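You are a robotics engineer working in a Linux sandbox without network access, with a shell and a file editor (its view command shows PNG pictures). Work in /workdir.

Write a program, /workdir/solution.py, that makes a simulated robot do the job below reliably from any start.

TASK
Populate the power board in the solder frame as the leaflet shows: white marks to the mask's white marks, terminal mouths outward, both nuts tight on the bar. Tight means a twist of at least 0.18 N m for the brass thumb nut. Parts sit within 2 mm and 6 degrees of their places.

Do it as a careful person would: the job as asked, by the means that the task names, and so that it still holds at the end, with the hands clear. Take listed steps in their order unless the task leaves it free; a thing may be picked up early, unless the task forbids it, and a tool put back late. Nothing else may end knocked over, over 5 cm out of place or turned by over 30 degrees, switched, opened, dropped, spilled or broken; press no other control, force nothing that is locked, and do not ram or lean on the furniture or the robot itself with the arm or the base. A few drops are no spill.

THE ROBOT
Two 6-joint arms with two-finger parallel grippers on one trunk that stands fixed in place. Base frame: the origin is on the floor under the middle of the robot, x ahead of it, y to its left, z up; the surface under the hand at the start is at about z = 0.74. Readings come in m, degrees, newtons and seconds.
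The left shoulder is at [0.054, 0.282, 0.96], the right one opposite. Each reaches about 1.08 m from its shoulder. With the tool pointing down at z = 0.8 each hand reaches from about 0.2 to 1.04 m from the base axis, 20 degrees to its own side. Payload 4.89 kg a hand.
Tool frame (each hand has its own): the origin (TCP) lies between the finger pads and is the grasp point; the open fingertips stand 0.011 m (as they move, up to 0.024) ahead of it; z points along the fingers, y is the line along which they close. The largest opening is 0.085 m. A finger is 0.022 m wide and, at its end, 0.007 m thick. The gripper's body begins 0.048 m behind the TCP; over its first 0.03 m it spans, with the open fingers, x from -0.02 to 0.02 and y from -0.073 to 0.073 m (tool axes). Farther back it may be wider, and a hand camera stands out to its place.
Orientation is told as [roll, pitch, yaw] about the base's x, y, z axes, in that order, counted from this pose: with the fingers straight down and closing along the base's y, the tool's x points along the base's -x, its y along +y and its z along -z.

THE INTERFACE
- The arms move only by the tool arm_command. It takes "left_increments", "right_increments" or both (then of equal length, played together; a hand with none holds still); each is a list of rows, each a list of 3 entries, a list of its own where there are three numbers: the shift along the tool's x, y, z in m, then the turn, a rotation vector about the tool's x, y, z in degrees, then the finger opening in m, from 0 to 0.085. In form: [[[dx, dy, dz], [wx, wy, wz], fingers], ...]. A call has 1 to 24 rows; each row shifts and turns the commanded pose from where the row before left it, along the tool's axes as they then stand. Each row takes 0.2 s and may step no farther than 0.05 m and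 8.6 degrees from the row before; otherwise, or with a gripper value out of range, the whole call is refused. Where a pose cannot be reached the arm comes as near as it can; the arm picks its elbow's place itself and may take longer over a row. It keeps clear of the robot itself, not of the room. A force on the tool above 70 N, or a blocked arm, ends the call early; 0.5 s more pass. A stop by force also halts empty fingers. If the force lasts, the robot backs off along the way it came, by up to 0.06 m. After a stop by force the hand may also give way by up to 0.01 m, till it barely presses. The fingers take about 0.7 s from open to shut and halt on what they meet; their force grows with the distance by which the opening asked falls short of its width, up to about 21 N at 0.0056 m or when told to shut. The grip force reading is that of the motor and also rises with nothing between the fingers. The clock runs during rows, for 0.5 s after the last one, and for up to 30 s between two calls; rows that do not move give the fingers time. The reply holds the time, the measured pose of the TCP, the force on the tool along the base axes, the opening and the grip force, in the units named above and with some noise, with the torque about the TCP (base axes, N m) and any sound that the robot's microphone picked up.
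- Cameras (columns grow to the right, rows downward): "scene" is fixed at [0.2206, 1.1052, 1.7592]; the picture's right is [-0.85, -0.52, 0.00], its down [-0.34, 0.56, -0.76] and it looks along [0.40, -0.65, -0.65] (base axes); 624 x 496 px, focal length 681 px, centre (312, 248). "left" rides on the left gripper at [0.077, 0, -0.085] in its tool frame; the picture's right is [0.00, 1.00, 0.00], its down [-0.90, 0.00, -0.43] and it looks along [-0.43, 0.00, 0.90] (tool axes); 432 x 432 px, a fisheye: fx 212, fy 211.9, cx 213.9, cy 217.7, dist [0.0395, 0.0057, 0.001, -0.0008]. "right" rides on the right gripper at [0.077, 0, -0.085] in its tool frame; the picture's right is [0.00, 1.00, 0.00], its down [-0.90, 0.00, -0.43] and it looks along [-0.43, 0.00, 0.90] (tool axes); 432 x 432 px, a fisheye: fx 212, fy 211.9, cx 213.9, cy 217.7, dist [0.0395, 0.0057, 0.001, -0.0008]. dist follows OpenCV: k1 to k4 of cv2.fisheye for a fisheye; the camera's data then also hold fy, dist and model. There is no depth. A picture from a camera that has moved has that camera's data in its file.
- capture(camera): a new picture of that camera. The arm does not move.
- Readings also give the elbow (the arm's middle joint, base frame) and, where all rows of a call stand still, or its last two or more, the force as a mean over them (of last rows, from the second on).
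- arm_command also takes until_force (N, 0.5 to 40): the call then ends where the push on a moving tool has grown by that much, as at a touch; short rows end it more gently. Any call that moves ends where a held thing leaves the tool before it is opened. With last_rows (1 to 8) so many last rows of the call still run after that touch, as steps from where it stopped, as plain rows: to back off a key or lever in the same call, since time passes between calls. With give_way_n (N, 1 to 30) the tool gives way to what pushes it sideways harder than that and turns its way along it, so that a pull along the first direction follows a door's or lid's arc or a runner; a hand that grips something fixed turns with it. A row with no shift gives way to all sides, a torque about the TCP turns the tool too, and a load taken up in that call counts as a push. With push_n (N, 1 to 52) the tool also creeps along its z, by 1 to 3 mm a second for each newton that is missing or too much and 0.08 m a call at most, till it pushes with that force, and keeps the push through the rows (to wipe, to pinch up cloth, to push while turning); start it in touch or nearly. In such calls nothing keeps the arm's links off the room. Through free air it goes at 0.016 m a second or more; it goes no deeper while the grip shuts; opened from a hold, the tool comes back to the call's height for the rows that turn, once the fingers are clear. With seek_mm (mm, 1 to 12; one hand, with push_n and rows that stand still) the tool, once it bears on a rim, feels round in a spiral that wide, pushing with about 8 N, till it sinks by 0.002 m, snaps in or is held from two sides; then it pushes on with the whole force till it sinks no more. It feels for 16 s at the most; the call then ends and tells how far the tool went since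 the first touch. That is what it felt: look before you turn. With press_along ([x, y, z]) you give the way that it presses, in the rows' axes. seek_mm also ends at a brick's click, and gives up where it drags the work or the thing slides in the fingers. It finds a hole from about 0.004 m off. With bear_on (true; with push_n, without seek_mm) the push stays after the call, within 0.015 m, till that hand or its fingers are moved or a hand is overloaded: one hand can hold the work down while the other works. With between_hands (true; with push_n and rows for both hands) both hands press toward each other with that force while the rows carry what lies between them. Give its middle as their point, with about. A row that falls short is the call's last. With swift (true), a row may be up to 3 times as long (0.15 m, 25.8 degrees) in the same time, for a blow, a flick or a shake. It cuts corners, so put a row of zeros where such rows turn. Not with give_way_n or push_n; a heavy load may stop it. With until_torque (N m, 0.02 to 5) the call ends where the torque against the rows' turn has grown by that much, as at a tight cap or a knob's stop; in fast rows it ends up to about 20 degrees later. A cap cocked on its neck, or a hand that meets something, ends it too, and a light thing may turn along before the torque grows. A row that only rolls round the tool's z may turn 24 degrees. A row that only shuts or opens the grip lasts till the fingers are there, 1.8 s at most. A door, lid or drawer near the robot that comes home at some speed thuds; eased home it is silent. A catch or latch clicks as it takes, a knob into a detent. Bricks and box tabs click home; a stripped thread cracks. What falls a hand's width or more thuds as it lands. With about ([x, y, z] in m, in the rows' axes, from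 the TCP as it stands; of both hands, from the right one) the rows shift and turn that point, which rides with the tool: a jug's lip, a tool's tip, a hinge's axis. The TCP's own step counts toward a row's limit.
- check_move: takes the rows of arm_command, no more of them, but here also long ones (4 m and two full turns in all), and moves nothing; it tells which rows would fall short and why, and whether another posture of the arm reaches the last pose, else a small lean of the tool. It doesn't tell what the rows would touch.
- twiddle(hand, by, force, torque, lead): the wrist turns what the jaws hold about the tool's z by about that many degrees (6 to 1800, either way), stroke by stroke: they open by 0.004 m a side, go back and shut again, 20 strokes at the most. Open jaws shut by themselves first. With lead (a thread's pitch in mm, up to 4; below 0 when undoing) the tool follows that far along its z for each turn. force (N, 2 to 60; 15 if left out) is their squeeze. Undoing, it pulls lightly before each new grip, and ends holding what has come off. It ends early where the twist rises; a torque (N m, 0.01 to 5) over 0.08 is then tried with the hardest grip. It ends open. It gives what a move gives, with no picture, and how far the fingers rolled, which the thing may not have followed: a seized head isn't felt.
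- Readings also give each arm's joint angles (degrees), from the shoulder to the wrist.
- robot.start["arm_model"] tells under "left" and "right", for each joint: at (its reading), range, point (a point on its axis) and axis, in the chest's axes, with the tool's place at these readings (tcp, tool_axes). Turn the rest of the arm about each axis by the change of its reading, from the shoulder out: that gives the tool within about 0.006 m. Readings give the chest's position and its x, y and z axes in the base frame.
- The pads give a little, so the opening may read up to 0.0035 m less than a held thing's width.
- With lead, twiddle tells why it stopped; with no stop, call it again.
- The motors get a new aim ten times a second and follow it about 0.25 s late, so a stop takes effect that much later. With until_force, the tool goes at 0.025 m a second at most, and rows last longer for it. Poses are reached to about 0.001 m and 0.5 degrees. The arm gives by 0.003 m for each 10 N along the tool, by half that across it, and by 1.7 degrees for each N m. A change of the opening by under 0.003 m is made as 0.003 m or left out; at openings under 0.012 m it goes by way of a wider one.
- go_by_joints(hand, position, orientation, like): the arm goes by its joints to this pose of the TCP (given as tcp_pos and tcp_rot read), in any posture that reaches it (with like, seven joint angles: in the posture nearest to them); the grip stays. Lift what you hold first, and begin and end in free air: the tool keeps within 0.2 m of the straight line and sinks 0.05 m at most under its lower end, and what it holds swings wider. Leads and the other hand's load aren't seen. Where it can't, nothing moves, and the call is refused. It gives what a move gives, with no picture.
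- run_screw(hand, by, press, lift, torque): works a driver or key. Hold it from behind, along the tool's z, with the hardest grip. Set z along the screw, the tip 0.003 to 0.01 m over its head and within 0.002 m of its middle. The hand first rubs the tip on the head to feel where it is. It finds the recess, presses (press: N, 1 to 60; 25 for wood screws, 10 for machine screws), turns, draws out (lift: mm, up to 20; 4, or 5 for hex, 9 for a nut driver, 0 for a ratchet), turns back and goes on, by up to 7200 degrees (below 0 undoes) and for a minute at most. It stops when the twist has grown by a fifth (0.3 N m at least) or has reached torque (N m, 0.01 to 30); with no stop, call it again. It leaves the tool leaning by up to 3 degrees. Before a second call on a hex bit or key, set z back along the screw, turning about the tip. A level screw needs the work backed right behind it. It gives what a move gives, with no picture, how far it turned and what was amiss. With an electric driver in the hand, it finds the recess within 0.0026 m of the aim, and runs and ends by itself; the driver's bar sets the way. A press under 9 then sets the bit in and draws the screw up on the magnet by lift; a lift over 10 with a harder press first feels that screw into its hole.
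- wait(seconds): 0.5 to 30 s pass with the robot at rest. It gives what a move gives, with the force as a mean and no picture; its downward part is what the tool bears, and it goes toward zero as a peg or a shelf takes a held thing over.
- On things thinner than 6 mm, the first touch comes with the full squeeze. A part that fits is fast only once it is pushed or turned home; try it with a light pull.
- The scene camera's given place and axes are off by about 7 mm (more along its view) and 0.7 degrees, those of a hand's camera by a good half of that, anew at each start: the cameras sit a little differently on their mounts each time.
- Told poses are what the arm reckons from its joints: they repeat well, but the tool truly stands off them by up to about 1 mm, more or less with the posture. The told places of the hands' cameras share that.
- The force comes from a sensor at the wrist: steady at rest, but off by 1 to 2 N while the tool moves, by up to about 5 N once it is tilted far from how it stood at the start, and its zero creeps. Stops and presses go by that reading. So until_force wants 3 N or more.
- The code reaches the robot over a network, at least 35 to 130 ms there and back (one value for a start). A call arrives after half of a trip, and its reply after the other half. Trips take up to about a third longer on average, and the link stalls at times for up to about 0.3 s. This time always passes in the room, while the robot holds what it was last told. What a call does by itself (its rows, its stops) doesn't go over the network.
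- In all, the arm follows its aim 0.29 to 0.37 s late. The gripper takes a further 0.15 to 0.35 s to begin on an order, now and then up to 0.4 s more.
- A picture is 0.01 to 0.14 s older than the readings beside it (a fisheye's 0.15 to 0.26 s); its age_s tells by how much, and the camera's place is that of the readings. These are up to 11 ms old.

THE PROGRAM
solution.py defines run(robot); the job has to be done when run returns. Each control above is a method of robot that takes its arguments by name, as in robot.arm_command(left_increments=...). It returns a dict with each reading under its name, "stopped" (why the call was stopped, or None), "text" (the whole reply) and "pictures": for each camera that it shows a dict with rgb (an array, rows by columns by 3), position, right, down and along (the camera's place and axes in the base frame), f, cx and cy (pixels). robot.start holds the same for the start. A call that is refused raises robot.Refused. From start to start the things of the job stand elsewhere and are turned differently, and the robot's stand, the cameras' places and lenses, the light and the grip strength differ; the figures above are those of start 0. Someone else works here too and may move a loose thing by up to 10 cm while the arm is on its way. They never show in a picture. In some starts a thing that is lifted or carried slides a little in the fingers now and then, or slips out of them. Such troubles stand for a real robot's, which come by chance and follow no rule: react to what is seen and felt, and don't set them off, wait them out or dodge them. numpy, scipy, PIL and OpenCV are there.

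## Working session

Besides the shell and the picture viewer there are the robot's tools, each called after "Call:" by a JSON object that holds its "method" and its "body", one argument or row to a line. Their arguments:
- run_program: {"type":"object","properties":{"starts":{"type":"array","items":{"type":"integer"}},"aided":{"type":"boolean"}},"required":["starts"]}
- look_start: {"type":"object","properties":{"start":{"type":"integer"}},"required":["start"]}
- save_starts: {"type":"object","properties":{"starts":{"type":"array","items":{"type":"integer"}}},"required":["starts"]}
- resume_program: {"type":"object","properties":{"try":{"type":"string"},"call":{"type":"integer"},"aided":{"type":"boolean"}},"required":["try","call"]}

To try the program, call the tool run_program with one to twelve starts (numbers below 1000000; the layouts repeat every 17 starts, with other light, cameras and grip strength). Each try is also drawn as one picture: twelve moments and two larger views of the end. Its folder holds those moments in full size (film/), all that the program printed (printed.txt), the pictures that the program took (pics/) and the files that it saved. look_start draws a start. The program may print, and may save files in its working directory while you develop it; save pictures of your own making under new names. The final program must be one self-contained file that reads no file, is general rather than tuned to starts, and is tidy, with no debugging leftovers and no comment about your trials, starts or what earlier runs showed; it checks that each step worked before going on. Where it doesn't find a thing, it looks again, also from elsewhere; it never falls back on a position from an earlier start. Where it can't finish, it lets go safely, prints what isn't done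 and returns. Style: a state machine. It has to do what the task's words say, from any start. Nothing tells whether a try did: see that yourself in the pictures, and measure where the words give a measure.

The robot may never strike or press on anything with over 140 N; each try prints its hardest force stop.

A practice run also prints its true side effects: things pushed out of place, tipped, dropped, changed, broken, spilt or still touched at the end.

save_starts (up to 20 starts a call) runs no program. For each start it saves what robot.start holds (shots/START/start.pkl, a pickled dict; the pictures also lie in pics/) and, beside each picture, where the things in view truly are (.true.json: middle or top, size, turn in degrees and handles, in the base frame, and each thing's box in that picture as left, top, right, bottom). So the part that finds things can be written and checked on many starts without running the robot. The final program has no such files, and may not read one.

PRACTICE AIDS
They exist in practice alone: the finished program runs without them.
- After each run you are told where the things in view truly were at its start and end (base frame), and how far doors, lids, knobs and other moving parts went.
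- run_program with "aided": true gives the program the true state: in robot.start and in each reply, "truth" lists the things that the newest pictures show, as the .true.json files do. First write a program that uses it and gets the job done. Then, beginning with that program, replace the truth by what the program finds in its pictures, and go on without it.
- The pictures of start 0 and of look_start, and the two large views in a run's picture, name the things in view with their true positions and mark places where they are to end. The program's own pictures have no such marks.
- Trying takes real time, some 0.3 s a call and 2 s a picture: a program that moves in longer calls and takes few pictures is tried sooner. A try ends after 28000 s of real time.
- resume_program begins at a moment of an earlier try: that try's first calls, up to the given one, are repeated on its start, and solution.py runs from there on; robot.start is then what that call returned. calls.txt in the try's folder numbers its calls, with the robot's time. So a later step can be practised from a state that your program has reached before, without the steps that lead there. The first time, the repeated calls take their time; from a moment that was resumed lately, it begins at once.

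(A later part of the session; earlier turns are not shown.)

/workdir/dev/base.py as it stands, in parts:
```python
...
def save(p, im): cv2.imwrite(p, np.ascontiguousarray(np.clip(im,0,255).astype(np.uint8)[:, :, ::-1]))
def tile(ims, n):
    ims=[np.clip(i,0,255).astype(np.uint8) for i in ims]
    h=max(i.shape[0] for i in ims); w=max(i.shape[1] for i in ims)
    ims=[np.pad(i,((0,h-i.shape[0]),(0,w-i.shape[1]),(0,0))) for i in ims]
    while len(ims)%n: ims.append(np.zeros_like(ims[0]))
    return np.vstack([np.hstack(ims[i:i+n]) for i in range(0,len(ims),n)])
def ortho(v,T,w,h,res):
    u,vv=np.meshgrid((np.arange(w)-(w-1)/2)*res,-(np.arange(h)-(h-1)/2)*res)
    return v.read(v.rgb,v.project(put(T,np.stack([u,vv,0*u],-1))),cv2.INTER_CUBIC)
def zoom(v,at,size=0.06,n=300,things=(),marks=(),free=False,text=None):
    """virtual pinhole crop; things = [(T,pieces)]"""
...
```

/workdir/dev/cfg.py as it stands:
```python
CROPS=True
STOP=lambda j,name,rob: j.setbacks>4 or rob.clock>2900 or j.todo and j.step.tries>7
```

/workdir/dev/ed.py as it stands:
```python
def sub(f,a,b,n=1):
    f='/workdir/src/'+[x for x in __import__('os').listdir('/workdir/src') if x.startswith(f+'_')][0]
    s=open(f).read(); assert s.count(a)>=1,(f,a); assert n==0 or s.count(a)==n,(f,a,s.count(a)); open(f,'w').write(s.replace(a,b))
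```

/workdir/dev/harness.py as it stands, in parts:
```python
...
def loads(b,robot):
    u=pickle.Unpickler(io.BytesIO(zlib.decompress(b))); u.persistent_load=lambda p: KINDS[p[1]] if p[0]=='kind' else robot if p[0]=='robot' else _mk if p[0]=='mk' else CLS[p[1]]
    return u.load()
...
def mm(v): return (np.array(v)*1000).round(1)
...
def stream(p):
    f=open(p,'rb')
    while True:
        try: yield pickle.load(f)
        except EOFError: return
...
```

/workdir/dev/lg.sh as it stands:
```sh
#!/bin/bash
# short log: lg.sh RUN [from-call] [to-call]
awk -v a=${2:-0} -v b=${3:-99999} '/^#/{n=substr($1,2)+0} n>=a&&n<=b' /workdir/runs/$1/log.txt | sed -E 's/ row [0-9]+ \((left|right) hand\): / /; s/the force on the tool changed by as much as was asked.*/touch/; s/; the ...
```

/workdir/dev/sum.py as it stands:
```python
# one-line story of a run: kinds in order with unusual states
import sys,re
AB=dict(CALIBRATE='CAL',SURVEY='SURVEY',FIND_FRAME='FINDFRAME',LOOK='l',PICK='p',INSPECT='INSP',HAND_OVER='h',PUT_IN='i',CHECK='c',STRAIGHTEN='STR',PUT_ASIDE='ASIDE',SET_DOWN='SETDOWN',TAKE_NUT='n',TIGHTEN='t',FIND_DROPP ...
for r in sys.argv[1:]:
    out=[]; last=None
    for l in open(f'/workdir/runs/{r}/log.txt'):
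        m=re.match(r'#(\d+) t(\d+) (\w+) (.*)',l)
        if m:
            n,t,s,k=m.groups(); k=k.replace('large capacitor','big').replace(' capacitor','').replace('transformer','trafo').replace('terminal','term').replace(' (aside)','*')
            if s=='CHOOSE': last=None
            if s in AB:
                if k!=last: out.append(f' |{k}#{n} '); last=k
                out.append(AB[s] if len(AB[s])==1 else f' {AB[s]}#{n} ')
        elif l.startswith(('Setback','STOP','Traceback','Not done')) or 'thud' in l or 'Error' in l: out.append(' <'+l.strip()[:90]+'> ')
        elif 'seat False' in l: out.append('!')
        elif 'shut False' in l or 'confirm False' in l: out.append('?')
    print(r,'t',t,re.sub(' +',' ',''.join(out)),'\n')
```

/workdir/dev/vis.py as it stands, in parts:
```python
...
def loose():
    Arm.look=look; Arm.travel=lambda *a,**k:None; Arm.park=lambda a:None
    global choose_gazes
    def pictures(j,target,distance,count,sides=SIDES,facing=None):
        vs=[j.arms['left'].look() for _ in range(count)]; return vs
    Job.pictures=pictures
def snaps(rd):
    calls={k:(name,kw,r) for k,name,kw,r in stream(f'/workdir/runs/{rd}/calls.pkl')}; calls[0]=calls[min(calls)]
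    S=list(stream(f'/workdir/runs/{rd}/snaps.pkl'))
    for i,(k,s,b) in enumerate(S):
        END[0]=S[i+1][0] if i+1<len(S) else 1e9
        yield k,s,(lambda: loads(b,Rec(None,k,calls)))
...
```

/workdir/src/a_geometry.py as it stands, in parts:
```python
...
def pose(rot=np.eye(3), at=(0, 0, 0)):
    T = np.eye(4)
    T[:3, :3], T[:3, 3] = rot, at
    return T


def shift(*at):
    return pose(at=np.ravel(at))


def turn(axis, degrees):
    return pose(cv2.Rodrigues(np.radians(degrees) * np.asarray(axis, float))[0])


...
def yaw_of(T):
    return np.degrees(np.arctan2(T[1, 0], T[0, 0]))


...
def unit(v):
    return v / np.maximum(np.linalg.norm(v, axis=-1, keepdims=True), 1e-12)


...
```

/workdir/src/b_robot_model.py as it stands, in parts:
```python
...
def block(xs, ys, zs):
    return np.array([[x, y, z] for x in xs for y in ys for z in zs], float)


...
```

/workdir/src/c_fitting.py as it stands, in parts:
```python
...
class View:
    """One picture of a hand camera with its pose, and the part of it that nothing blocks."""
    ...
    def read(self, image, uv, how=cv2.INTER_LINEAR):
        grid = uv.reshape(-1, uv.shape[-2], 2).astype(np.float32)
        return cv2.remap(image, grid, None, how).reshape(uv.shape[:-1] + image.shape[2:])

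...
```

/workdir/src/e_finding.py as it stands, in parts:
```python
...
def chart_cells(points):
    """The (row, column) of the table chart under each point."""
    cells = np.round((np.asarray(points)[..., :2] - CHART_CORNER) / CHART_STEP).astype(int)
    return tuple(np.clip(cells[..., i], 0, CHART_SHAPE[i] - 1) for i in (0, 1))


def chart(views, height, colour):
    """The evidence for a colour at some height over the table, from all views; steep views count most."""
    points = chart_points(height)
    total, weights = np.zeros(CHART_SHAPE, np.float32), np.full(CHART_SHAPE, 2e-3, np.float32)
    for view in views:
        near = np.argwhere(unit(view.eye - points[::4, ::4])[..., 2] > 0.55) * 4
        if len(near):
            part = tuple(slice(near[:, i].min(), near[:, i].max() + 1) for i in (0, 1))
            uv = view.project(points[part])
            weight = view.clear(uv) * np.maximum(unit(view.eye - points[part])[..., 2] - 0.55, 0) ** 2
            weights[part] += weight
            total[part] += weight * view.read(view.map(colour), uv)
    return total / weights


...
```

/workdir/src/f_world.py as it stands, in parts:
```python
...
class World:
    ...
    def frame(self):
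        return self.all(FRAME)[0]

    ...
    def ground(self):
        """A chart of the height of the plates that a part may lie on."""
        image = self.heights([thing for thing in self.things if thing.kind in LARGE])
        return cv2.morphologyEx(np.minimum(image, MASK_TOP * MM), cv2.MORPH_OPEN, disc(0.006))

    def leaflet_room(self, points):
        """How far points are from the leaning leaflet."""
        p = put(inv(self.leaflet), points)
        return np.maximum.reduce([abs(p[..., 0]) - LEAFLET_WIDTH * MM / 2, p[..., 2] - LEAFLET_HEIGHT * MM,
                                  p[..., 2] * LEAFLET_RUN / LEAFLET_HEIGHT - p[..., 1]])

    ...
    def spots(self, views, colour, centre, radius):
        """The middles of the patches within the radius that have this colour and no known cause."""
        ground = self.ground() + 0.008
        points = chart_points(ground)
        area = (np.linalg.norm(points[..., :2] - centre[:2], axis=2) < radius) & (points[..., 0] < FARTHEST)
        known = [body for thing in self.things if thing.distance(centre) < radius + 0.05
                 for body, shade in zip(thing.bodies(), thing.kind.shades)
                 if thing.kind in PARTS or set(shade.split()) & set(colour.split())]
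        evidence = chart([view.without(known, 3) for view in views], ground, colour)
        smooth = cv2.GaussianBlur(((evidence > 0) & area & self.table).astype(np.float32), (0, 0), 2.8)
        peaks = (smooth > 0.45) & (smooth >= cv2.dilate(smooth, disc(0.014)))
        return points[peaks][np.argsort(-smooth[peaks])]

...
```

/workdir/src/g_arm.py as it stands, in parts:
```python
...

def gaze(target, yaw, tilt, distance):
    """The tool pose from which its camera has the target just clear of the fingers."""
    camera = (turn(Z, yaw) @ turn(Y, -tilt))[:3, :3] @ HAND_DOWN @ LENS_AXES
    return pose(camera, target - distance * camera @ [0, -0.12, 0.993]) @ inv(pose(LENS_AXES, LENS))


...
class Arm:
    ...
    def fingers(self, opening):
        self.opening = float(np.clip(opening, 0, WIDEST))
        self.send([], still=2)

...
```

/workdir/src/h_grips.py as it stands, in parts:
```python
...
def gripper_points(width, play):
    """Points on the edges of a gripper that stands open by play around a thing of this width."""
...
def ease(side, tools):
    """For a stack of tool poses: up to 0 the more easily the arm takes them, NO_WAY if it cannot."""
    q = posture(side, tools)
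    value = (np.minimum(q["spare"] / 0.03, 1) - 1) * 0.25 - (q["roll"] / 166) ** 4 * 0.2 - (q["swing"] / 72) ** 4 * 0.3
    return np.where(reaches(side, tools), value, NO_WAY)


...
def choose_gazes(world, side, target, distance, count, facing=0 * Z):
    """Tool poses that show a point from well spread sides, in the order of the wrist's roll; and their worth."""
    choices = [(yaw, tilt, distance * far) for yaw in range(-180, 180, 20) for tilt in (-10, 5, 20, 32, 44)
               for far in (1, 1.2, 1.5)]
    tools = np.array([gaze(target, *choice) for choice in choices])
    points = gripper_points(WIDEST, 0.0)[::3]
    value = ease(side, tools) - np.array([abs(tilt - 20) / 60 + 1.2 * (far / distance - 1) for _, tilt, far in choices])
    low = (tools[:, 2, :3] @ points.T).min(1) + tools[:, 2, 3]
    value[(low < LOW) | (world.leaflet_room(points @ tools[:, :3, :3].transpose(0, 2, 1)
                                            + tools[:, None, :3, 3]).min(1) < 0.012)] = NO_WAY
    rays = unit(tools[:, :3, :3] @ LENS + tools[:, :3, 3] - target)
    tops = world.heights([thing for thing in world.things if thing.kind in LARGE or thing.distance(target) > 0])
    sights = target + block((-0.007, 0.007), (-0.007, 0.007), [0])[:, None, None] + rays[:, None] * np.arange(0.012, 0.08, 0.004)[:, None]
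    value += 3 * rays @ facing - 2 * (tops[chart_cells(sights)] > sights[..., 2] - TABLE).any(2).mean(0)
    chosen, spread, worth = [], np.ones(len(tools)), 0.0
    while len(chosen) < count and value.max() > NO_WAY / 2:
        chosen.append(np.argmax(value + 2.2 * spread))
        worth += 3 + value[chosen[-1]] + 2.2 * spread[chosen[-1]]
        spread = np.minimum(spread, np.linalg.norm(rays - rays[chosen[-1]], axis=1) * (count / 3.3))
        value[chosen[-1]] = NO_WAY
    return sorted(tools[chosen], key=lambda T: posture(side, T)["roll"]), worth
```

```bash
cd /workdir && cat > dev/t16.py <<'E'
__name__='x'; exec(open('/workdir/dev/vis.py').read()); loose()
for k,s,get in snaps('020_start5'):
    if k==93 and s=='look':
        j=get(); w=j.world; vs=j.pictures(0,0,4); at=j.thing.at; w.things.remove(j.thing)
        _print(mm(w.leaflet[:3,3]),yaw_of(w.leaflet),w.leaflet_room(at),w.table[chart_cells(at)])
        ims=[zoom(v,at,.15,300,free=True) for v in vs]
        for v in vs:
            u=copy.copy(v); u.rgb=np.dstack([(v.map('black coil')+1)*127]*3); ims.append(zoom(u,at,.15,300))
        ev=chart(vs,w.ground()+.008,'black coil'); c=chart_cells(at); sl=np.s_[c[0]-37:c[0]+38,c[1]-37:c[1]+38]
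        ims.append(cv2.resize(np.dstack([(ev[sl]+1)*127,(ev[sl]+1)*127,w.table[sl]*255.])[::-1,::-1],None,fx=4,fy=4,interpolation=0))
        _print(w.spots(vs,'black coil',at,.13))
        save('/workdir/v/a.png',tile(ims,5))
E
python3 dev/t16.py
```

```text
[1101.   -7.  740.] -96.00000000000001 0.07207995401234611 True
[[ 0.928 -0.028  0.766]
 [ 0.928  0.006  0.766]]
```

View /workdir/v/a.png

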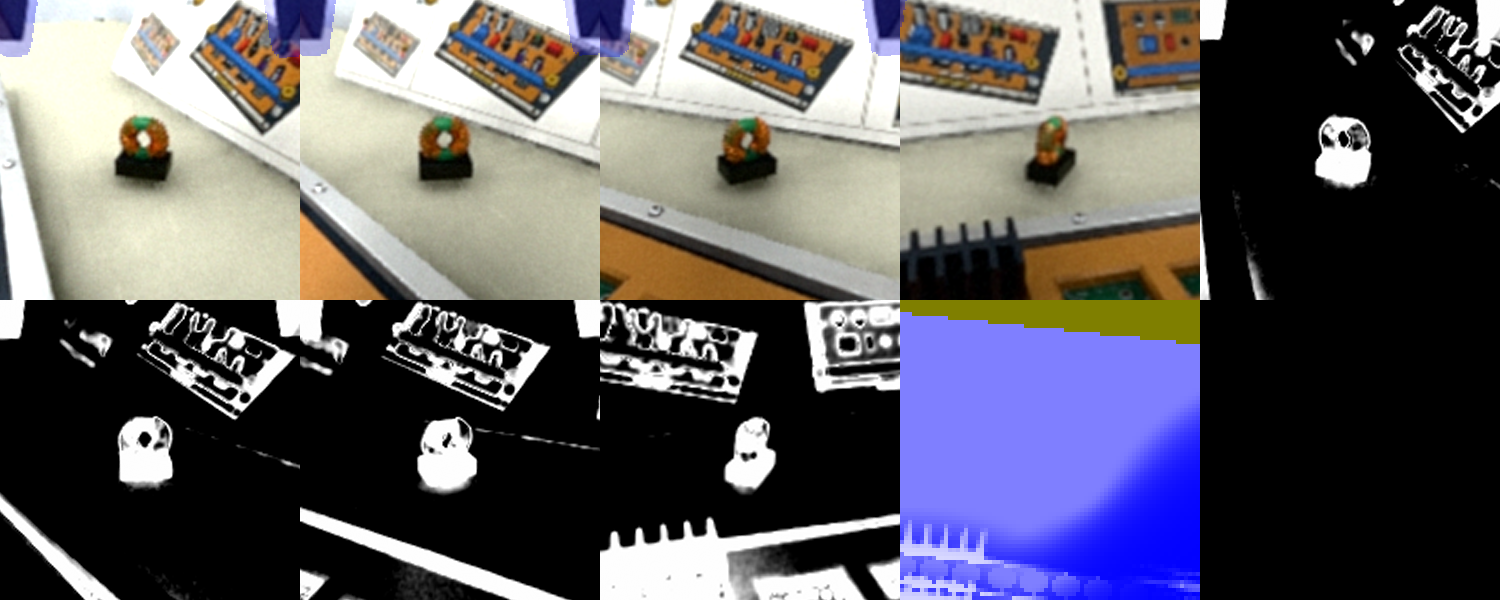

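```bash
cd /workdir && python3 - <<'E'
exec(open('/workdir/dev/ed.py').read())
sub('g','''def gaze(target, yaw, tilt, distance):
    """The tool pose from which its camera has the target just clear of the fingers."""
    camera = (turn(Z, yaw) @ turn(Y, -tilt))[:3, :3] @ HAND_DOWN @ LENS_AXES
    return pose(camera, target - distance * camera @ [0, -0.12, 0.993]) @ inv(pose(LENS_AXES, LENS))''',
'''def gaze(target, yaw, tilt, distance, aside=0.0):
    """The tool pose from which its camera has the target just clear of the fingers, or aside of them."""
    camera = (turn(Z, yaw) @ turn(Y, -tilt))[:3, :3] @ HAND_DOWN @ LENS_AXES
    return pose(camera, target - distance * camera @ unit(np.array([aside, -0.12, 1]))) @ inv(pose(LENS_AXES, LENS))''')
sub('h','''    choices = [(yaw, tilt, distance * far) for yaw in range(-180, 180, 20) for tilt in (-10, 5, 20, 32, 44)
               for far in (1, 1.2, 1.5)]
    tools = np.array([gaze(target, *choice) for choice in choices])
    points = gripper_points(WIDEST, 0.0)[::3]
    value = ease(side, tools) - np.array([abs(tilt - 20) / 60 + 1.2 * (far / distance - 1) for _, tilt, far in choices])
''','''    choices = np.array(list(product(range(-180, 180, 20), (-25, -10, 5, 20, 32, 44), distance * np.array([1, 1.2, 1.5]),
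                                    (-0.75, 0, 0.75))))
    tools = np.array([gaze(target, *choice) for choice in choices])
    points, rays = gripper_points(WIDEST, 0.0)[::3], unit(tools[:, :3, :3] @ LENS + tools[:, :3, 3] - target)
    value = (ease(side, tools) - abs(np.degrees(np.arccos(rays[:, 2])) - 38) / 45
             - 1.2 * (choices[:, 2] / distance - 1) - 0.4 * abs(choices[:, 3]))
''')
sub('h','''    rays = unit(tools[:, :3, :3] @ LENS + tools[:, :3, 3] - target)
    tops''','''    tops''')
sub('h','''    sights = target + block((-0.007, 0.007), (-0.007, 0.007), [0])[:, None, None] + rays[:, None] * np.arange(0.012, 0.08, 0.004)[:, None]
''','''    sights = (target + block((-0.007, 0.007), (-0.007, 0.007), [0])[:, None, None]
              + rays[:, None] * np.arange(0.012, 0.08, 0.004)[:, None])
''')
sub('e','def chart(views, height, colour):','def chart(views, height, colour, flattest=0.55):')
sub('e','[..., 2] > 0.55) * 4','[..., 2] > flattest) * 4')
sub('e','[..., 2] - 0.55, 0) ** 2','[..., 2] - flattest, 0) ** 2')
sub('f','ground, colour)\n        smooth','ground, colour, 0.55 if radius > 0.5 else 0.3)\n        smooth')
E
cat >> dev/t16.py <<'E'
        for tgt in (at,np.array([.8,.1,.75]),np.array([1.045,.265,.755])):
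          for side in SIDES:
            t0=time.time(); T,worth=choose_gazes(w,side,tgt,.145,4); E=[put(t,LENS)-tgt for t in T]
            _print(side,'%.1f'%worth,[(round(np.degrees(np.arcsin(unit(e)[2]))),round(np.degrees(np.arctan2(e[1],e[0]))),round(np.linalg.norm(e)*1000)) for e in E],'%.2f'%(time.time()-t0))
E
python3 dev/t16.py; python3 dev/vis.py look choke 020_start5; sed -i 's/tries>7/tries>9/' dev/cfg.py
```

```text
[1101.   -7.  740.] -96.00000000000001 0.07207995401234611 True
[[ 1.034 -0.008  0.748]
 [ 0.93  -0.03   0.766]
 [ 0.93   0.004  0.766]]
left 15.4 [(53, 118, 217), (27, 160, 174), (53, -178, 217), (53, -138, 217)] 3.17
right 15.5 [(53, -118, 217), (27, -120, 174), (27, -160, 174), (53, 138, 217)] 0.81
left 18.9 [(51, 60, 174), (51, 160, 174), (51, -100, 174), (51, -40, 174)] 0.38
right 18.5 [(51, -80, 174), (51, -160, 174), (27, 140, 174), (66, 100, 174)] 0.38
left 16.9 [(27, 120, 174), (51, 180, 174), (27, -140, 174), (53, 78, 217)] 0.38
right 0.0 [] 3.69
0_5 93 look -> plan | choke m1.43 s2.0
0_5 177 look -> plan | choke m1.44 s2.0
```

Call:
{"method": "run_program", "body": {
  "starts": [0,1,2,4,5,6]
}}

```text
start 0: the program ran to its end; ended at 1905 s after 859 calls; force stops 0; side effects: none; picture: runs/021_start0/film.png
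truly, at the start (base frame, m): solder frame middle [0.895, 0.1, 0.769], turned -90.0 degrees; blue transformer middle [0.774, 0.28, 0.756], turned 3.0 degrees; large black capacitor middle [1.028, 0.22, 0.753], turned -20.0 degrees; large black capacitor middle [0.854, -0.14, 0.755], turned 88.0 degrees; upright copper choke middle [0.686, -0.014, 0.757], turned 98.0 degrees; red film capacitor middle [0.688, -0.09, 0.746], turned 99.0 degrees; red film capacitor middle [0.689, 0.496, 0.746], turned -1.0 degrees; purple capacitor middle [1.006, 0.13, 0.749], turned -106.0 degrees; purple capacitor middle [0.713, 0.142, 0.749], turned 148.0 degrees; black relay middle [0.78, 0.521, 0.753], turned 84.0 degrees; black relay middle [0.673, -0.204, 0.753], turned -149.0 degrees; grey terminal block middle [0.693, 0.169, 0.747], turned 85.0 degrees; grey terminal block middle [0.716, -0.344, 0.747], turned 84.0 degrees; bare power board middle [0.962, 0.515, 0.757], turned -155.0 degrees; brown placement mask middle [0.94, -0.222, 0.757], turned -91.0 degrees; blue hold-down bar middle [0.752, 0.111, 0.747], turned -91.0 degrees
truly, at the end (base frame, m): solder frame middle [0.893, 0.1, 0.769], turned -90.0 degrees; blue transformer middle [0.893, 0.17, 0.762], turned -90.0 degrees; large black capacitor middle [0.937, 0.18, 0.766], turned -2.0 degrees; large black capacitor middle [0.937, 0.143, 0.766], turned 0.0 degrees; upright copper choke middle [0.936, 0.057, 0.763], turned 90.0 degrees; red film capacitor middle [0.936, 0.02, 0.759], turned -90.0 degrees; red film capacitor middle [0.894, 0.13, 0.759], turned 0.0 degrees; purple capacitor middle [0.893, 0.062, 0.762], turned 88.0 degrees; purple capacitor middle [0.893, 0.024, 0.762], turned 1.0 degrees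; black relay middle [0.849, 0.074, 0.759], turned -91.0 degrees; black relay middle [0.849, 0.126, 0.759], turned -90.0 degrees; grey terminal block middle [0.849, 0.025, 0.759], turned -90.0 degrees; grey terminal block middle [0.849, 0.175, 0.759], turned -91.0 degrees; bare power board middle [0.894, 0.1, 0.765], turned -90.0 degrees; brown placement mask middle [0.893, 0.1, 0.77], turned -90.0 degrees; blue hold-down bar middle [0.844, 0.1, 0.78], turned 87.0 degrees
left ['bar', 'nut', 'nut'] setbacks 1 {'put_aside': 5, 'hand_over': 10, 'straighten': 1, 'look_again': 6, 'set_down': 2, 'find_frame': 1, 'find_dropped': 1, 'survey': 2} real 2337 cpu 497

start 1: the program ran to its end; ended at 1845 s after 837 calls; force stops 0; side effects: none; picture: runs/021_start1/film.png
truly, at the start (base frame, m): solder frame middle [0.842, 0.17, 0.769], turned -85.0 degrees; blue transformer middle [0.644, 0.328, 0.756], turned 141.0 degrees; large black capacitor middle [0.606, 0.514, 0.753], turned 71.0 degrees; large black capacitor middle [0.662, 0.135, 0.753], turned 113.0 degrees; upright copper choke middle [0.619, -0.242, 0.757], turned 131.0 degrees; red film capacitor middle [0.613, -0.175, 0.746], turned -70.0 degrees; red film capacitor middle [0.66, 0.193, 0.746], turned 126.0 degrees; purple capacitor middle [0.805, -0.299, 0.749], turned 89.0 degrees; purple capacitor middle [0.801, 0.621, 0.749], turned -51.0 degrees; black relay middle [0.7, 0.347, 0.747], turned -42.0 degrees; black relay middle [0.648, 0.067, 0.753], turned -165.0 degrees; grey terminal block middle [0.631, 0.414, 0.747], turned 72.0 degrees; grey terminal block middle [0.69, -0.007, 0.747], turned 86.0 degrees; bare power board middle [0.939, 0.482, 0.757], turned -98.0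 degrees; brown placement mask middle [0.905, -0.154, 0.757], turned -90.0 degrees; blue hold-down bar middle [0.714, 0.143, 0.747], turned -91.0 degrees
truly, at the end (base frame, m): solder frame middle [0.84, 0.17, 0.769], turned -85.0 degrees; blue transformer middle [0.834, 0.24, 0.762], turned -85.0 degrees; large black capacitor middle [0.876, 0.253, 0.766], turned 8.0 degrees; large black capacitor middle [0.879, 0.216, 0.766], turned 6.0 degrees; upright copper choke middle [0.886, 0.131, 0.763], turned 95.0 degrees; red film capacitor middle [0.837, 0.2, 0.759], turned -175.0 degrees; red film capacitor middle [0.89, 0.094, 0.759], turned 95.0 degrees; purple capacitor middle [0.843, 0.132, 0.762], turned 95.0 degrees; purple capacitor middle [0.847, 0.094, 0.762], turned 4.0 degrees; black relay middle [0.793, 0.192, 0.759], turned -85.0 degrees; black relay middle [0.798, 0.139, 0.759], turned -86.0 degrees; grey terminal block middle [0.802, 0.091, 0.759], turned -85.0 degrees; grey terminal block middle [0.79, 0.241, 0.759], turned -85.0 degrees; bare power board middle [0.84, 0.17, 0.765], turned -85.0 degrees; brown placement mask middle [0.84, 0.17, 0.77], turned -85.0 degrees; blue hold-down bar middle [0.796, 0.166, 0.78], turned -85.0 degrees
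left [] setbacks 0 {'hand_over': 9, 'straighten': 1, 'put_aside': 1, 'look_again': 3} real 2606 cpu 333

start 2: the program ran to its end; ended at 535 s after 225 calls; force stops 0; side effects: none; picture: runs/021_start2/film.png
truly, at the start (base frame, m): solder frame middle [0.87, 0.119, 0.769], turned -100.0 degrees; blue transformer middle [0.648, 0.249, 0.756], turned 162.0 degrees; large black capacitor middle [0.614, 0.321, 0.753], turned 115.0 degrees; large black capacitor middle [0.609, -0.155, 0.753], turned 120.0 degrees; upright copper choke middle [0.64, 0.07, 0.757], turned 54.0 degrees; red film capacitor middle [0.746, -0.053, 0.746], turned 78.0 degrees; red film capacitor middle [0.705, 0.053, 0.746], turned 106.0 degrees; purple capacitor middle [0.763, -0.302, 0.749], turned -119.0 degrees; purple capacitor middle [0.724, 0.259, 0.749], turned -63.0 degrees; black relay middle [0.78, 0.506, 0.753], turned 90.0 degrees; black relay middle [0.702, -0.383, 0.753], turned 170.0 degrees; grey terminal block middle [0.68, 0.518, 0.747], turned -23.0 degrees; grey terminal block middle [0.802, -0.209, 0.747], turned -80.0 degrees; bare power board middle [0.9, 0.469, 0.757], turned 93.0 degrees; brown placement mask middle [0.975, -0.286, 0.757], turned 117.0 degrees; blue hold-down bar middle [0.739, 0.117, 0.747], turned -91.0 degrees
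truly, at the end (base frame, m): solder frame middle [0.87, 0.119, 0.769], turned -100.0 degrees; blue transformer middle [0.648, 0.249, 0.756], turned 162.0 degrees; large black capacitor middle [0.614, 0.321, 0.753], turned 115.0 degrees; large black capacitor middle [0.609, -0.155, 0.753], turned 120.0 degrees; upright copper choke middle [0.904, 0.07, 0.763], turned -100.0 degrees; red film capacitor middle [0.746, -0.053, 0.746], turned 78.0 degrees; red film capacitor middle [0.705, 0.053, 0.746], turned 106.0 degrees; purple capacitor middle [0.763, -0.302, 0.749], turned -119.0 degrees; purple capacitor middle [0.724, 0.259, 0.749], turned -63.0 degrees; black relay middle [0.78, 0.506, 0.753], turned 90.0 degrees; black relay middle [0.702, -0.383, 0.753], turned 170.0 degrees; grey terminal block middle [0.68, 0.518, 0.747], turned -23.0 degrees; grey terminal block middle [0.802, -0.209, 0.747], turned -80.0 degrees; bare power board middle [0.87, 0.119, 0.765], turned -100.0 degrees; brown placement mask middle [0.87, 0.119, 0.77], turned -100.0 degrees; blue hold-down bar middle [0.739, 0.117, 0.747], turned -91.0 degrees
left ['choke', 'large capacitor', 'large capacitor', 'film capacitor', 'film capacitor', 'transformer', 'purple capacitor', 'purple capacitor', 'terminal', 'terminal', 'relay', 'relay', 'bar', 'nut', 'nut'] setbacks 0 {'look_again': 3, 'survey': 1} real 686 cpu 188

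start 4: the program ran to its end; ended at 1704 s after 744 calls; force stops 0; side effects: none; picture: runs/021_start4/film.png
truly, at the start (base frame, m): solder frame middle [0.895, 0.15, 0.769], turned -90.0 degrees; blue transformer middle [1.045, 0.265, 0.756], turned 60.0 degrees; large black capacitor middle [1.021, 0.341, 0.752], turned 162.0 degrees; large black capacitor middle [0.678, -0.159, 0.753], turned 24.0 degrees; upright copper choke middle [0.854, -0.178, 0.757], turned -78.0 degrees; red film capacitor middle [0.857, -0.064, 0.746], turned -127.0 degrees; red film capacitor middle [0.654, 0.375, 0.746], turned -160.0 degrees; purple capacitor middle [1.03, -0.005, 0.749], turned -6.0 degrees; purple capacitor middle [0.678, 0.097, 0.749], turned -52.0 degrees; black relay middle [0.698, 0.287, 0.753], turned 91.0 degrees; black relay middle [0.797, -0.224, 0.76], turned 158.0 degrees; grey terminal block middle [0.662, 0.441, 0.747], turned 17.0 degrees; grey terminal block middle [0.659, -0.071, 0.747], turned -41.0 degrees; bare power board middle [0.969, 0.483, 0.757], turned -74.0 degrees; brown placement mask middle [0.994, -0.165, 0.757], turned -118.0 degrees; blue hold-down bar middle [0.767, 0.177, 0.747], turned -90.0 degrees
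truly, at the end (base frame, m): solder frame middle [0.894, 0.148, 0.769], turned -90.0 degrees; blue transformer middle [0.893, 0.218, 0.762], turned -90.0 degrees; large black capacitor middle [0.937, 0.229, 0.766], turned 0.0 degrees; large black capacitor middle [0.937, 0.192, 0.766], turned 1.0 degrees; upright copper choke middle [0.937, 0.105, 0.763], turned -90.0 degrees; red film capacitor middle [0.937, 0.069, 0.759], turned -90.0 degrees; red film capacitor middle [0.894, 0.178, 0.759], turned 0.0 degrees; purple capacitor middle [1.03, -0.005, 0.749], turned -6.0 degrees; purple capacitor middle [0.894, 0.11, 0.762], turned 88.0 degrees; black relay middle [0.698, 0.287, 0.753], turned 91.0 degrees; black relay middle [0.797, -0.224, 0.76], turned 158.0 degrees; grey terminal block middle [0.662, 0.441, 0.747], turned 17.0 degrees; grey terminal block middle [0.659, -0.071, 0.747], turned -41.0 degrees; bare power board middle [0.894, 0.148, 0.765], turned -90.0 degrees; brown placement mask middle [0.894, 0.148, 0.77], turned -90.0 degrees; blue hold-down bar middle [0.767, 0.177, 0.747], turned -90.0 degrees
left ['purple capacitor', 'terminal', 'terminal', 'relay', 'relay', 'bar', 'nut', 'nut'] setbacks 1 {'put_aside': 4, 'find_dropped': 1, 'hand_over': 5, 'survey': 1, 'look_again': 3, 'straighten': 1} real 1844 cpu 355

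start 5: the program ran to its end; ended at 1798 s after 841 calls; force stops 0; side effects: none; picture: runs/021_start5/film.png
truly, at the start (base frame, m): solder frame middle [0.9, 0.058, 0.769], turned -97.0 degrees; blue transformer middle [0.829, 0.531, 0.756], turned 4.0 degrees; large black capacitor middle [0.731, 0.075, 0.753], turned -96.0 degrees; large black capacitor middle [0.684, -0.078, 0.753], turned -115.0 degrees; upright copper choke middle [1.034, -0.009, 0.757], turned 136.0 degrees; red film capacitor middle [0.736, -0.42, 0.746], turned -145.0 degrees; red film capacitor middle [0.678, 0.264, 0.746], turned 128.0 degrees; purple capacitor middle [0.673, -0.109, 0.749], turned 103.0 degrees; purple capacitor middle [0.66, 0.371, 0.749], turned 140.0 degrees; black relay middle [0.796, 0.471, 0.753], turned -25.0 degrees; black relay middle [0.678, -0.281, 0.753], turned 107.0 degrees; grey terminal block middle [0.711, 0.456, 0.752], turned -83.0 degrees; grey terminal block middle [0.804, -0.369, 0.747], turned 129.0 degrees; bare power board middle [0.93, 0.389, 0.757], turned -89.0 degrees; brown placement mask middle [0.944, -0.259, 0.757], turned -88.0 degrees; blue hold-down bar middle [0.769, 0.099, 0.747], turned -88.0 degrees
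truly, at the end (base frame, m): solder frame middle [0.9, 0.057, 0.769], turned -97.0 degrees; blue transformer middle [0.908, 0.126, 0.762], turned -97.0 degrees; large black capacitor middle [0.952, 0.131, 0.766], turned -6.0 degrees; large black capacitor middle [0.948, 0.094, 0.766], turned -7.0 degrees; upright copper choke middle [0.937, 0.009, 0.763], turned -97.0 degrees; red film capacitor middle [0.904, 0.087, 0.759], turned 173.0 degrees; red film capacitor middle [0.933, -0.028, 0.759], turned 83.0 degrees; purple capacitor middle [0.891, -0.018, 0.762], turned -6.0 degrees; purple capacitor middle [0.895, 0.019, 0.762], turned 83.0 degrees; black relay middle [0.859, 0.088, 0.759], turned -97.0 degrees; black relay middle [0.853, 0.037, 0.759], turned -97.0 degrees; grey terminal block middle [0.865, 0.136, 0.759], turned -97.0 degrees; grey terminal block middle [0.847, -0.012, 0.759], turned -97.0 degrees; bare power board middle [0.9, 0.057, 0.765], turned -97.0 degrees; brown placement mask middle [0.9, 0.057, 0.77], turned -97.0 degrees; blue hold-down bar middle [0.856, 0.063, 0.78], turned -97.0 degrees
left [] setbacks 0 {'put_aside': 2, 'look_again': 3, 'straighten': 2, 'hand_over': 7} real 2614 cpu 295

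start 6: the program ran to its end; ended at 2957 s after 1262 calls; force stops 0; side effects: none; picture: runs/021_start6/film.png
truly, at the start (base frame, m): solder frame middle [0.86, 0.178, 0.769], turned 105.0 degrees; blue transformer middle [0.755, 0.589, 0.756], turned -126.0 degrees; large black capacitor middle [0.639, 0.607, 0.753], turned -52.0 degrees; large black capacitor middle [0.609, -0.006, 0.753], turned -167.0 degrees; upright copper choke middle [0.778, -0.011, 0.757], turned 23.0 degrees; red film capacitor middle [0.621, 0.098, 0.746], turned 74.0 degrees; red film capacitor middle [0.798, 0.467, 0.746], turned -89.0 degrees; purple capacitor middle [0.636, 0.043, 0.749], turned 113.0 degrees; purple capacitor middle [0.825, 0.409, 0.749], turned -35.0 degrees; black relay middle [0.629, 0.528, 0.753], turned 36.0 degrees; black relay middle [0.765, -0.277, 0.747], turned -152.0 degrees; grey terminal block middle [0.628, 0.39, 0.747], turned 157.0 degrees; grey terminal block middle [0.804, -0.169, 0.747], turned -89.0 degrees; bare power board middle [0.992, 0.493, 0.757], turned -172.0 degrees; brown placement mask middle [0.914, -0.13, 0.757], turned -87.0 degrees; blue hold-down bar middle [0.71, 0.15, 0.747], turned -90.0 degrees
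truly, at the end (base frame, m): solder frame middle [0.86, 0.177, 0.769], turned 105.0 degrees; blue transformer middle [0.878, 0.109, 0.762], turned 105.0 degrees; large black capacitor middle [0.83, 0.124, 0.766], turned -162.0 degrees; large black capacitor middle [0.839, 0.088, 0.766], turned -160.0 degrees; upright copper choke middle [0.807, 0.207, 0.763], turned -75.0 degrees; red film capacitor middle [0.868, 0.148, 0.759], turned 15.0 degrees; red film capacitor middle [0.798, 0.243, 0.759], turned 105.0 degrees; purple capacitor middle [0.85, 0.213, 0.762], turned -74.0 degrees; purple capacitor middle [0.84, 0.25, 0.762], turned -167.0 degrees; black relay middle [0.909, 0.162, 0.759], turned 105.0 degrees; black relay middle [0.896, 0.213, 0.759], turned 105.0 degrees; grey terminal block middle [0.921, 0.116, 0.759], turned 105.0 degrees; bare power board middle [0.86, 0.177, 0.765], turned 105.0 degrees; brown placement mask middle [0.86, 0.176, 0.77], turned 105.0 degrees; blue hold-down bar middle [0.903, 0.188, 0.78], turned -75.0 degrees; brass thumb nut middle [0.935, 0.064, 0.795], turned -61.0 degrees
left ['nut'] setbacks 0 {'put_aside': 3, 'look_again': 5, 'hand_over': 9, 'straighten': 2, 'set_down': 1, 'survey': 7} real 4268 cpu 728
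```

```bash
cd /workdir; python3 dev/sum.py 021_start{0,1,2,4,5,6} | sed -E 's/( <Not done[^>]*>)+/ NOTDONE/'
```

```text
021_start0 t 1905  |board#0 CAL#0 |board#52 lpic |mask#73 l |big*#80 lp ASIDE#95 |mask#101 lpic |choke#124 lpic |big#147 lphic STR#189 c |big#201 lp ASIDE#216 lph SETDOWN#252 ASIDE#252 lph SETDOWN#289 ASIDE#289 lphic |film#339 lphic |film#383 lphic |trafo#427 lpic |purple#451 lp ASIDE#474 lphic |purple#524 lphic |term#565 lphic |term#609 lphic |relay#652 lpic |relay#675 lpic |bar#707 lpiclp?lpi! FINDFRAME#768 <Setback in state find_frame: the bar slipped out> DROPPED#769 |bar#776 l |bar#782 SURVEY#782 |bar#814 SURVEY#814 |bar#846 l |bar#852 l <STOP stop rule>  

021_start1 t 1840  |board#0 CAL#0 |board#51 lpic |mask#72 lpic |choke#96 lpic |big#125 lphic STR#174 c |choke#186 l |relay#194 l |big#202 lphic |film#249 lphic |film#292 lphic |trafo#330 lpic |purple#354 lphic |purple#402 lphic |term#443 lphic |term#486 lphic |relay#528 lp ASIDE#544 lphic |relay#587 lpic |bar#610 lpiclpiclpic |nut#689 lpintc |nut#758 lpintc |nut#836 FINISH#836  

021_start2 t 535  |board#0 CAL#0 |board#51 lpic |mask#79 lpic |choke#101 lpiclp?lp?l |big#159 l |big#167 l |relay#175 l |relay#184 SURVEY#184 |big#217 l <STOP stop rule>  

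021_start4 t 1704  |board#0 CAL#0 |board#51 lpic |mask#72 lpic |choke#95 lpic |big#120 lp ASIDE#141 <Setback in state put_aside: the large capacitor slipped out> DROPPED#142 |big#149 lphic |relay#199 l |relay#207 l |relay#215 l |relay#225 SURVEY#225 |big#258 lp ASIDE#277 lphic STR#326 c |film#338 lp ASIDE#354 lphic |film#403 lphic |trafo#447 lp ASIDE#462 lpic |purple#491 l |purple#504 l |purple#521 l |purple#540 lphic |purple#587 l |purple#606 l |purple#625 l |purple#643 l |purple#661 l |purple#679 l |purple#698 l |purple#711 l |purple#727 l <STOP stop rule>  

021_start5 t 1792  |board#0 CAL#0 |board#51 lpic |mask#72 lpic |choke#94 lp ASIDE#110 lpic |big#140 lpic STR#182 c |big#194 lphic |film#236 lp ASIDE#252 lp?l |film#277 lphic |film#319 lphic |trafo#357 lpic |purple#380 lphic |purple#423 lphic STR#465 c |term#477 lphic |term#520 lphic |relay#562 lpic |relay#592 lpic |bar#616 lpic |nut#638 l |nut#646 lpinttc |nut#724 l |nut#732 l |nut#740 l |nut#748 lpinttttc |nut#840 FINISH#840  

021_start6 t 2871  |board#0 CAL#0 |board#51 lpic |mask#77 lp ASIDE#91 l |mask#104 lpic |choke#124 lpic |big#147 lphic STR#194 c |big#208 lphic |film#251 lp ASIDE#266 lphic |film#317 lphic |trafo#360 l |trafo#368 lp SETDOWN#392 ASIDE#392 lpic |purple#425 lphic STR#477 c |purple#489 lphic |term#536 lphiclpic |term#610 lphic |relay#654 lpic |relay#678 lphic |bar#716 lpic |nut#737 lpinttttttc |nut#936 lpinttcl |nut#1037 SURVEY#1037 |nut#1069 SURVEY#1069 |nut#1102 SURVEY#1102 |nut#1134 SURVEY#1134 |nut#1166 SURVEY#1166 |nut#1198 SURVEY#1198 |nut#1230 SURVEY#1230 <STOP stop rule>  
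```

```bash
cd /workdir && ls runs/021_start5/film | tail -3; python3 - <<'E'
exec(open('/workdir/dev/harness.py').read())
ims=[]
for rd in ('021_start1','021_start5','021_start6'):
    C=[(k,r) for k,name,kw,r in stream(f'/workdir/runs/{rd}/calls.pkl') if name=='capture']
    S=[(k,s,b) for k,s,b in stream(f'/workdir/runs/{rd}/snaps.pkl')]
    k,s,b=[x for x in S if x[1]=='check'][-1]; j=loads(b,None); F=j.world.frame.T
    best=[]
    for k2,r in C[-150:]:
        for side,p in r['pictures'].items():
            v=View(dict(p,rgb=cv2.imdecode(p['rgb'],1)),j.arms[side].mount)
            d=unit(F[:3,3]-v.eye); best.append((d@v.T[:3,2]-3*np.linalg.norm((v.eye-F[:3,3])[:2])-(k2<k-90),k2,v))
    v=max(best,key=lambda x:x[0])[2]
    ims.append(ortho(v,F@shift(0,0,.03),520,340,.0006))
save('/workdir/v/a.png',tile(ims,3))
E
dev/lg.sh 021_start0 707 782 | cut -c1-130
```

```text
09_1256s.png
10_1554s.png
11_1798s.png
#707 t1502 LOOK bar
 fit_large bar 3 0.95 [1.1 1.1 -0.1] yaw -0.75
 identify brass [712. 236.] nut@[711. 236. 750.] z[-0. 0. 1.] x[1. 0.01 0.] m1.77 s0.9
 identify brass [818. 114.] None
 identify brass [816. 82.] None
 identify brass [892. 82.] None
 identify brass [896. 114.] None
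 identify grey [638. 266.] terminal@[635. 251. 751.] z[-0. 0. 1.] x[0.07 -1. 0.] m0.97 s0.1
 identify grey [636. 200.] None
 identify grey [636. 204.] None
 identify grey [636. 202.] None
 identify grey [636. 208.] None
 identify grey [636. 210.] None
 identify grey [636. 212.] None
 identify grey [636. 206.] None
 identify grey [636. 216.] None
 identify grey [636. 218.] None
 identify grey [636. 220.] None
 identify grey [636. 222.] None
 identify grey [636. 224.] None
 identify grey [636. 226.] None
 identify grey [636. 228.] None
 identify grey [636. 214.] None
 identify grey [636. 232.] None
 identify grey [636. 234.] None
 identify grey [638. 200.] None
 identify grey [638. 202.] None
 identify grey [638. 204.] None
 identify grey [638. 206.] None
 identify grey [638. 208.] None
 identify grey [638. 210.] None
 identify grey [638. 212.] None
 identify grey [638. 214.] None
 identify grey [638. 216.] None
 identify grey [638. 218.] None
 identify grey [638. 220.] None
 identify grey [638. 222.] None
 identify grey [638. 224.] None
 identify grey [636. 230.] None
 identify grey [638. 226.] None
 identify grey [638. 228.] None
 identify grey [638. 232.] None
 identify grey [638. 230.] None
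 identify grey [638. 234.] None
 plan left tilt 0 w [16.] merit [1.28] spot None
#713 t1514 PICK bar
 confirm True [-0.6 0.8 0.2]
 feel short -0.7
 shut True gap 16.0 width 16.0 F [0.4 -1.7 -0.5]
 fit_grip left 1 share 1.00 move [-0.5 -0.1 0.6] [0.1 0.3 1.1] gap 16.0
#720 t1548 PUT_IN bar
 fit_grip left 1 share 1.00 move [-0.1 0. 0.] [-0. -0. 0.] gap 16.0
 fit_large mask 1 0.77 [-1.2 0.7 0.] yaw 0.16
 feel short 11.7
 feel short 1.8 8.0
 seat True off [-0.1 -0. 0.3] F [2.5 -4.7 -0.1] tilt 1
#727 t1559 CHECK bar
 fit_large mask 1 0.81 [-0.2 0.1 -0.4] yaw -0.08
 sits 1 2.0mm 0.7deg [0.7 0.1 0.1] [0.5 -1.1 1.6] s9.00
 fit_large mask 3 0.64 [1. -0.4 0.7] yaw -0.18
 sits 3 1.3mm 2.6deg [0.3 -2.6 0.2] [0.3 1.3 -0.3] s9.00
#734 t1572 LOOK bar
 fit_large bar 3 0.66 [-1.8 -2.6 3.6] yaw 0.22
 identify brass [816. 116.] None
 identify black [870. 100.] None
 identify black [870. 152.] None
 identify black [866. 50.] None
 identify black [922. 162.] relay@[940. 179. 778.] z[-0.65 0.76 -0.05] x[0.04 -0.03 -1.] m1.16 s0.0
 identify black [638. 52.] None
 identify black [638. 124.] None
 identify black [908. 114.] None
 identify black [638. 52.] None
 identify black [638. 126.] None
 identify grey [638. 164.] terminal@[625. 156. 752.] z[-0. 0. 1.] x[-1. -0.1 -0.] m1.05 s0.0
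 identify grey [638. 90.] None
 plan left tilt 26 w [16.] merit [0.87] spot None
#740 t1585 PICK bar
 confirm True [1. -0. -0.6]
 feel short 0.3
 shut False gap 0.0 width 16.0 F [4.3 -0.5 1.8]
#748 t1618 LOOK bar
 fit_large bar 3 0.56 [-2. 0.9 -1.3] yaw -0.35
 identify black [874. 110.] None
 identify black [872. 66.] None
 identify black [914. 112.] None
 identify black [868. 154.] None
 identify black [870. 14.] None
 identify black [924. 164.] None
 identify black [640. 138.] relay@[627. 135. 751.] z[0. -0. 1.] x[0.02 1. 0.] m1.07 s0.0
 identify black [750. -96.] None
 identify black [750. -96.] None
 identify grey [640. 40.] None
 identify grey [642. 182.] None
 plan left tilt 26 w [16.] merit [0.87] spot None
#754 t1630 PICK bar
 confirm True [-0.2 -0.7 -0.5]
 feel short 0.2
 shut True gap 16.4 width 16.0 F [0. -0.9 -1.3]
 fit_grip left 1 share 0.94 move [-0.1 0. 0.] [-0. -0.2 -0.] gap 16.4
#762 t1668 PUT_IN bar
 fit_grip left 1 share 0.84 move [-0.5 -0.4 -0.2] [0.2 -0.2 -0.2] gap 16.4
 fit_large mask 1 0.71 [-2.5 0.7 -0.1] yaw 0.26
 feel short 25.4
 seat False off [-0.2 -0.5 23.9] F [-0.1 -2.5 -1.7] tilt 21
#768 t1680 FIND_FRAME bar
 #769 left {} F[0.6, -1.9, -0.6] the held thing left the tool
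Setback in state find_frame: the bar slipped out
#769 t1682 FIND_DROPPED bar
 fit_large bar 3 0.41 [0. 0. 0.] yaw 0.00
#776 t1695 LOOK bar
 fit_large bar 3 0.17 [0. 0. 0.] yaw 0.00
#782 t1708 SURVEY bar
 fit_large mask 4 0.58 [0.9 -0.1 0.9] yaw -0.14
 fit_large foam 4 0.67 [0.3 -0.2 0.8] yaw -3.12
 fit_large foam 3 0.62 [-2.1 -1.2 1.8] yaw -4.06
 identify blue [848. 214.] None
 identify blue [838. -32.] None
 identify blue [840. -2.] None
 identify blue [852. 102.] None
 identify blue [840. 50.] None
 identify blue [852. 152.] None
 identify brass [770. -70.] nut@[769. -70. 751.] z[0.82 -0.17 -0.55] x[0.2 0.98 -0.01] m1.27 s0.1
 identify brass [710. 234.] nut@[709. 234. 752.] z[0.86 0.33 -0.38] x[-0.34 0.94 0.04] m1.28 s0.0
 identify brass [954. 160.] None
 identify brass [904. 116.] None
 identify brass [898. 80.] None
 identify black [912. 112.] None
 identify black [870. 122.] None
 identify black [868. 154.] None
 identify black [870. 188.] None
 identify black [894. 84.] None
 identify black [1032. -550.] None
 identify black [976. -550.] None
 identify black [864. 76.] None
 identify black [918. 190.] None
 identify black [896. 144.] None
 identify black [858. 46.] None
 identify grey [996. -552.] terminal@[1003. -555. 751.] z[-0.99 -0.14 -0.08] x[-0.14 0.47 0.87] m0.92 s0.1
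```

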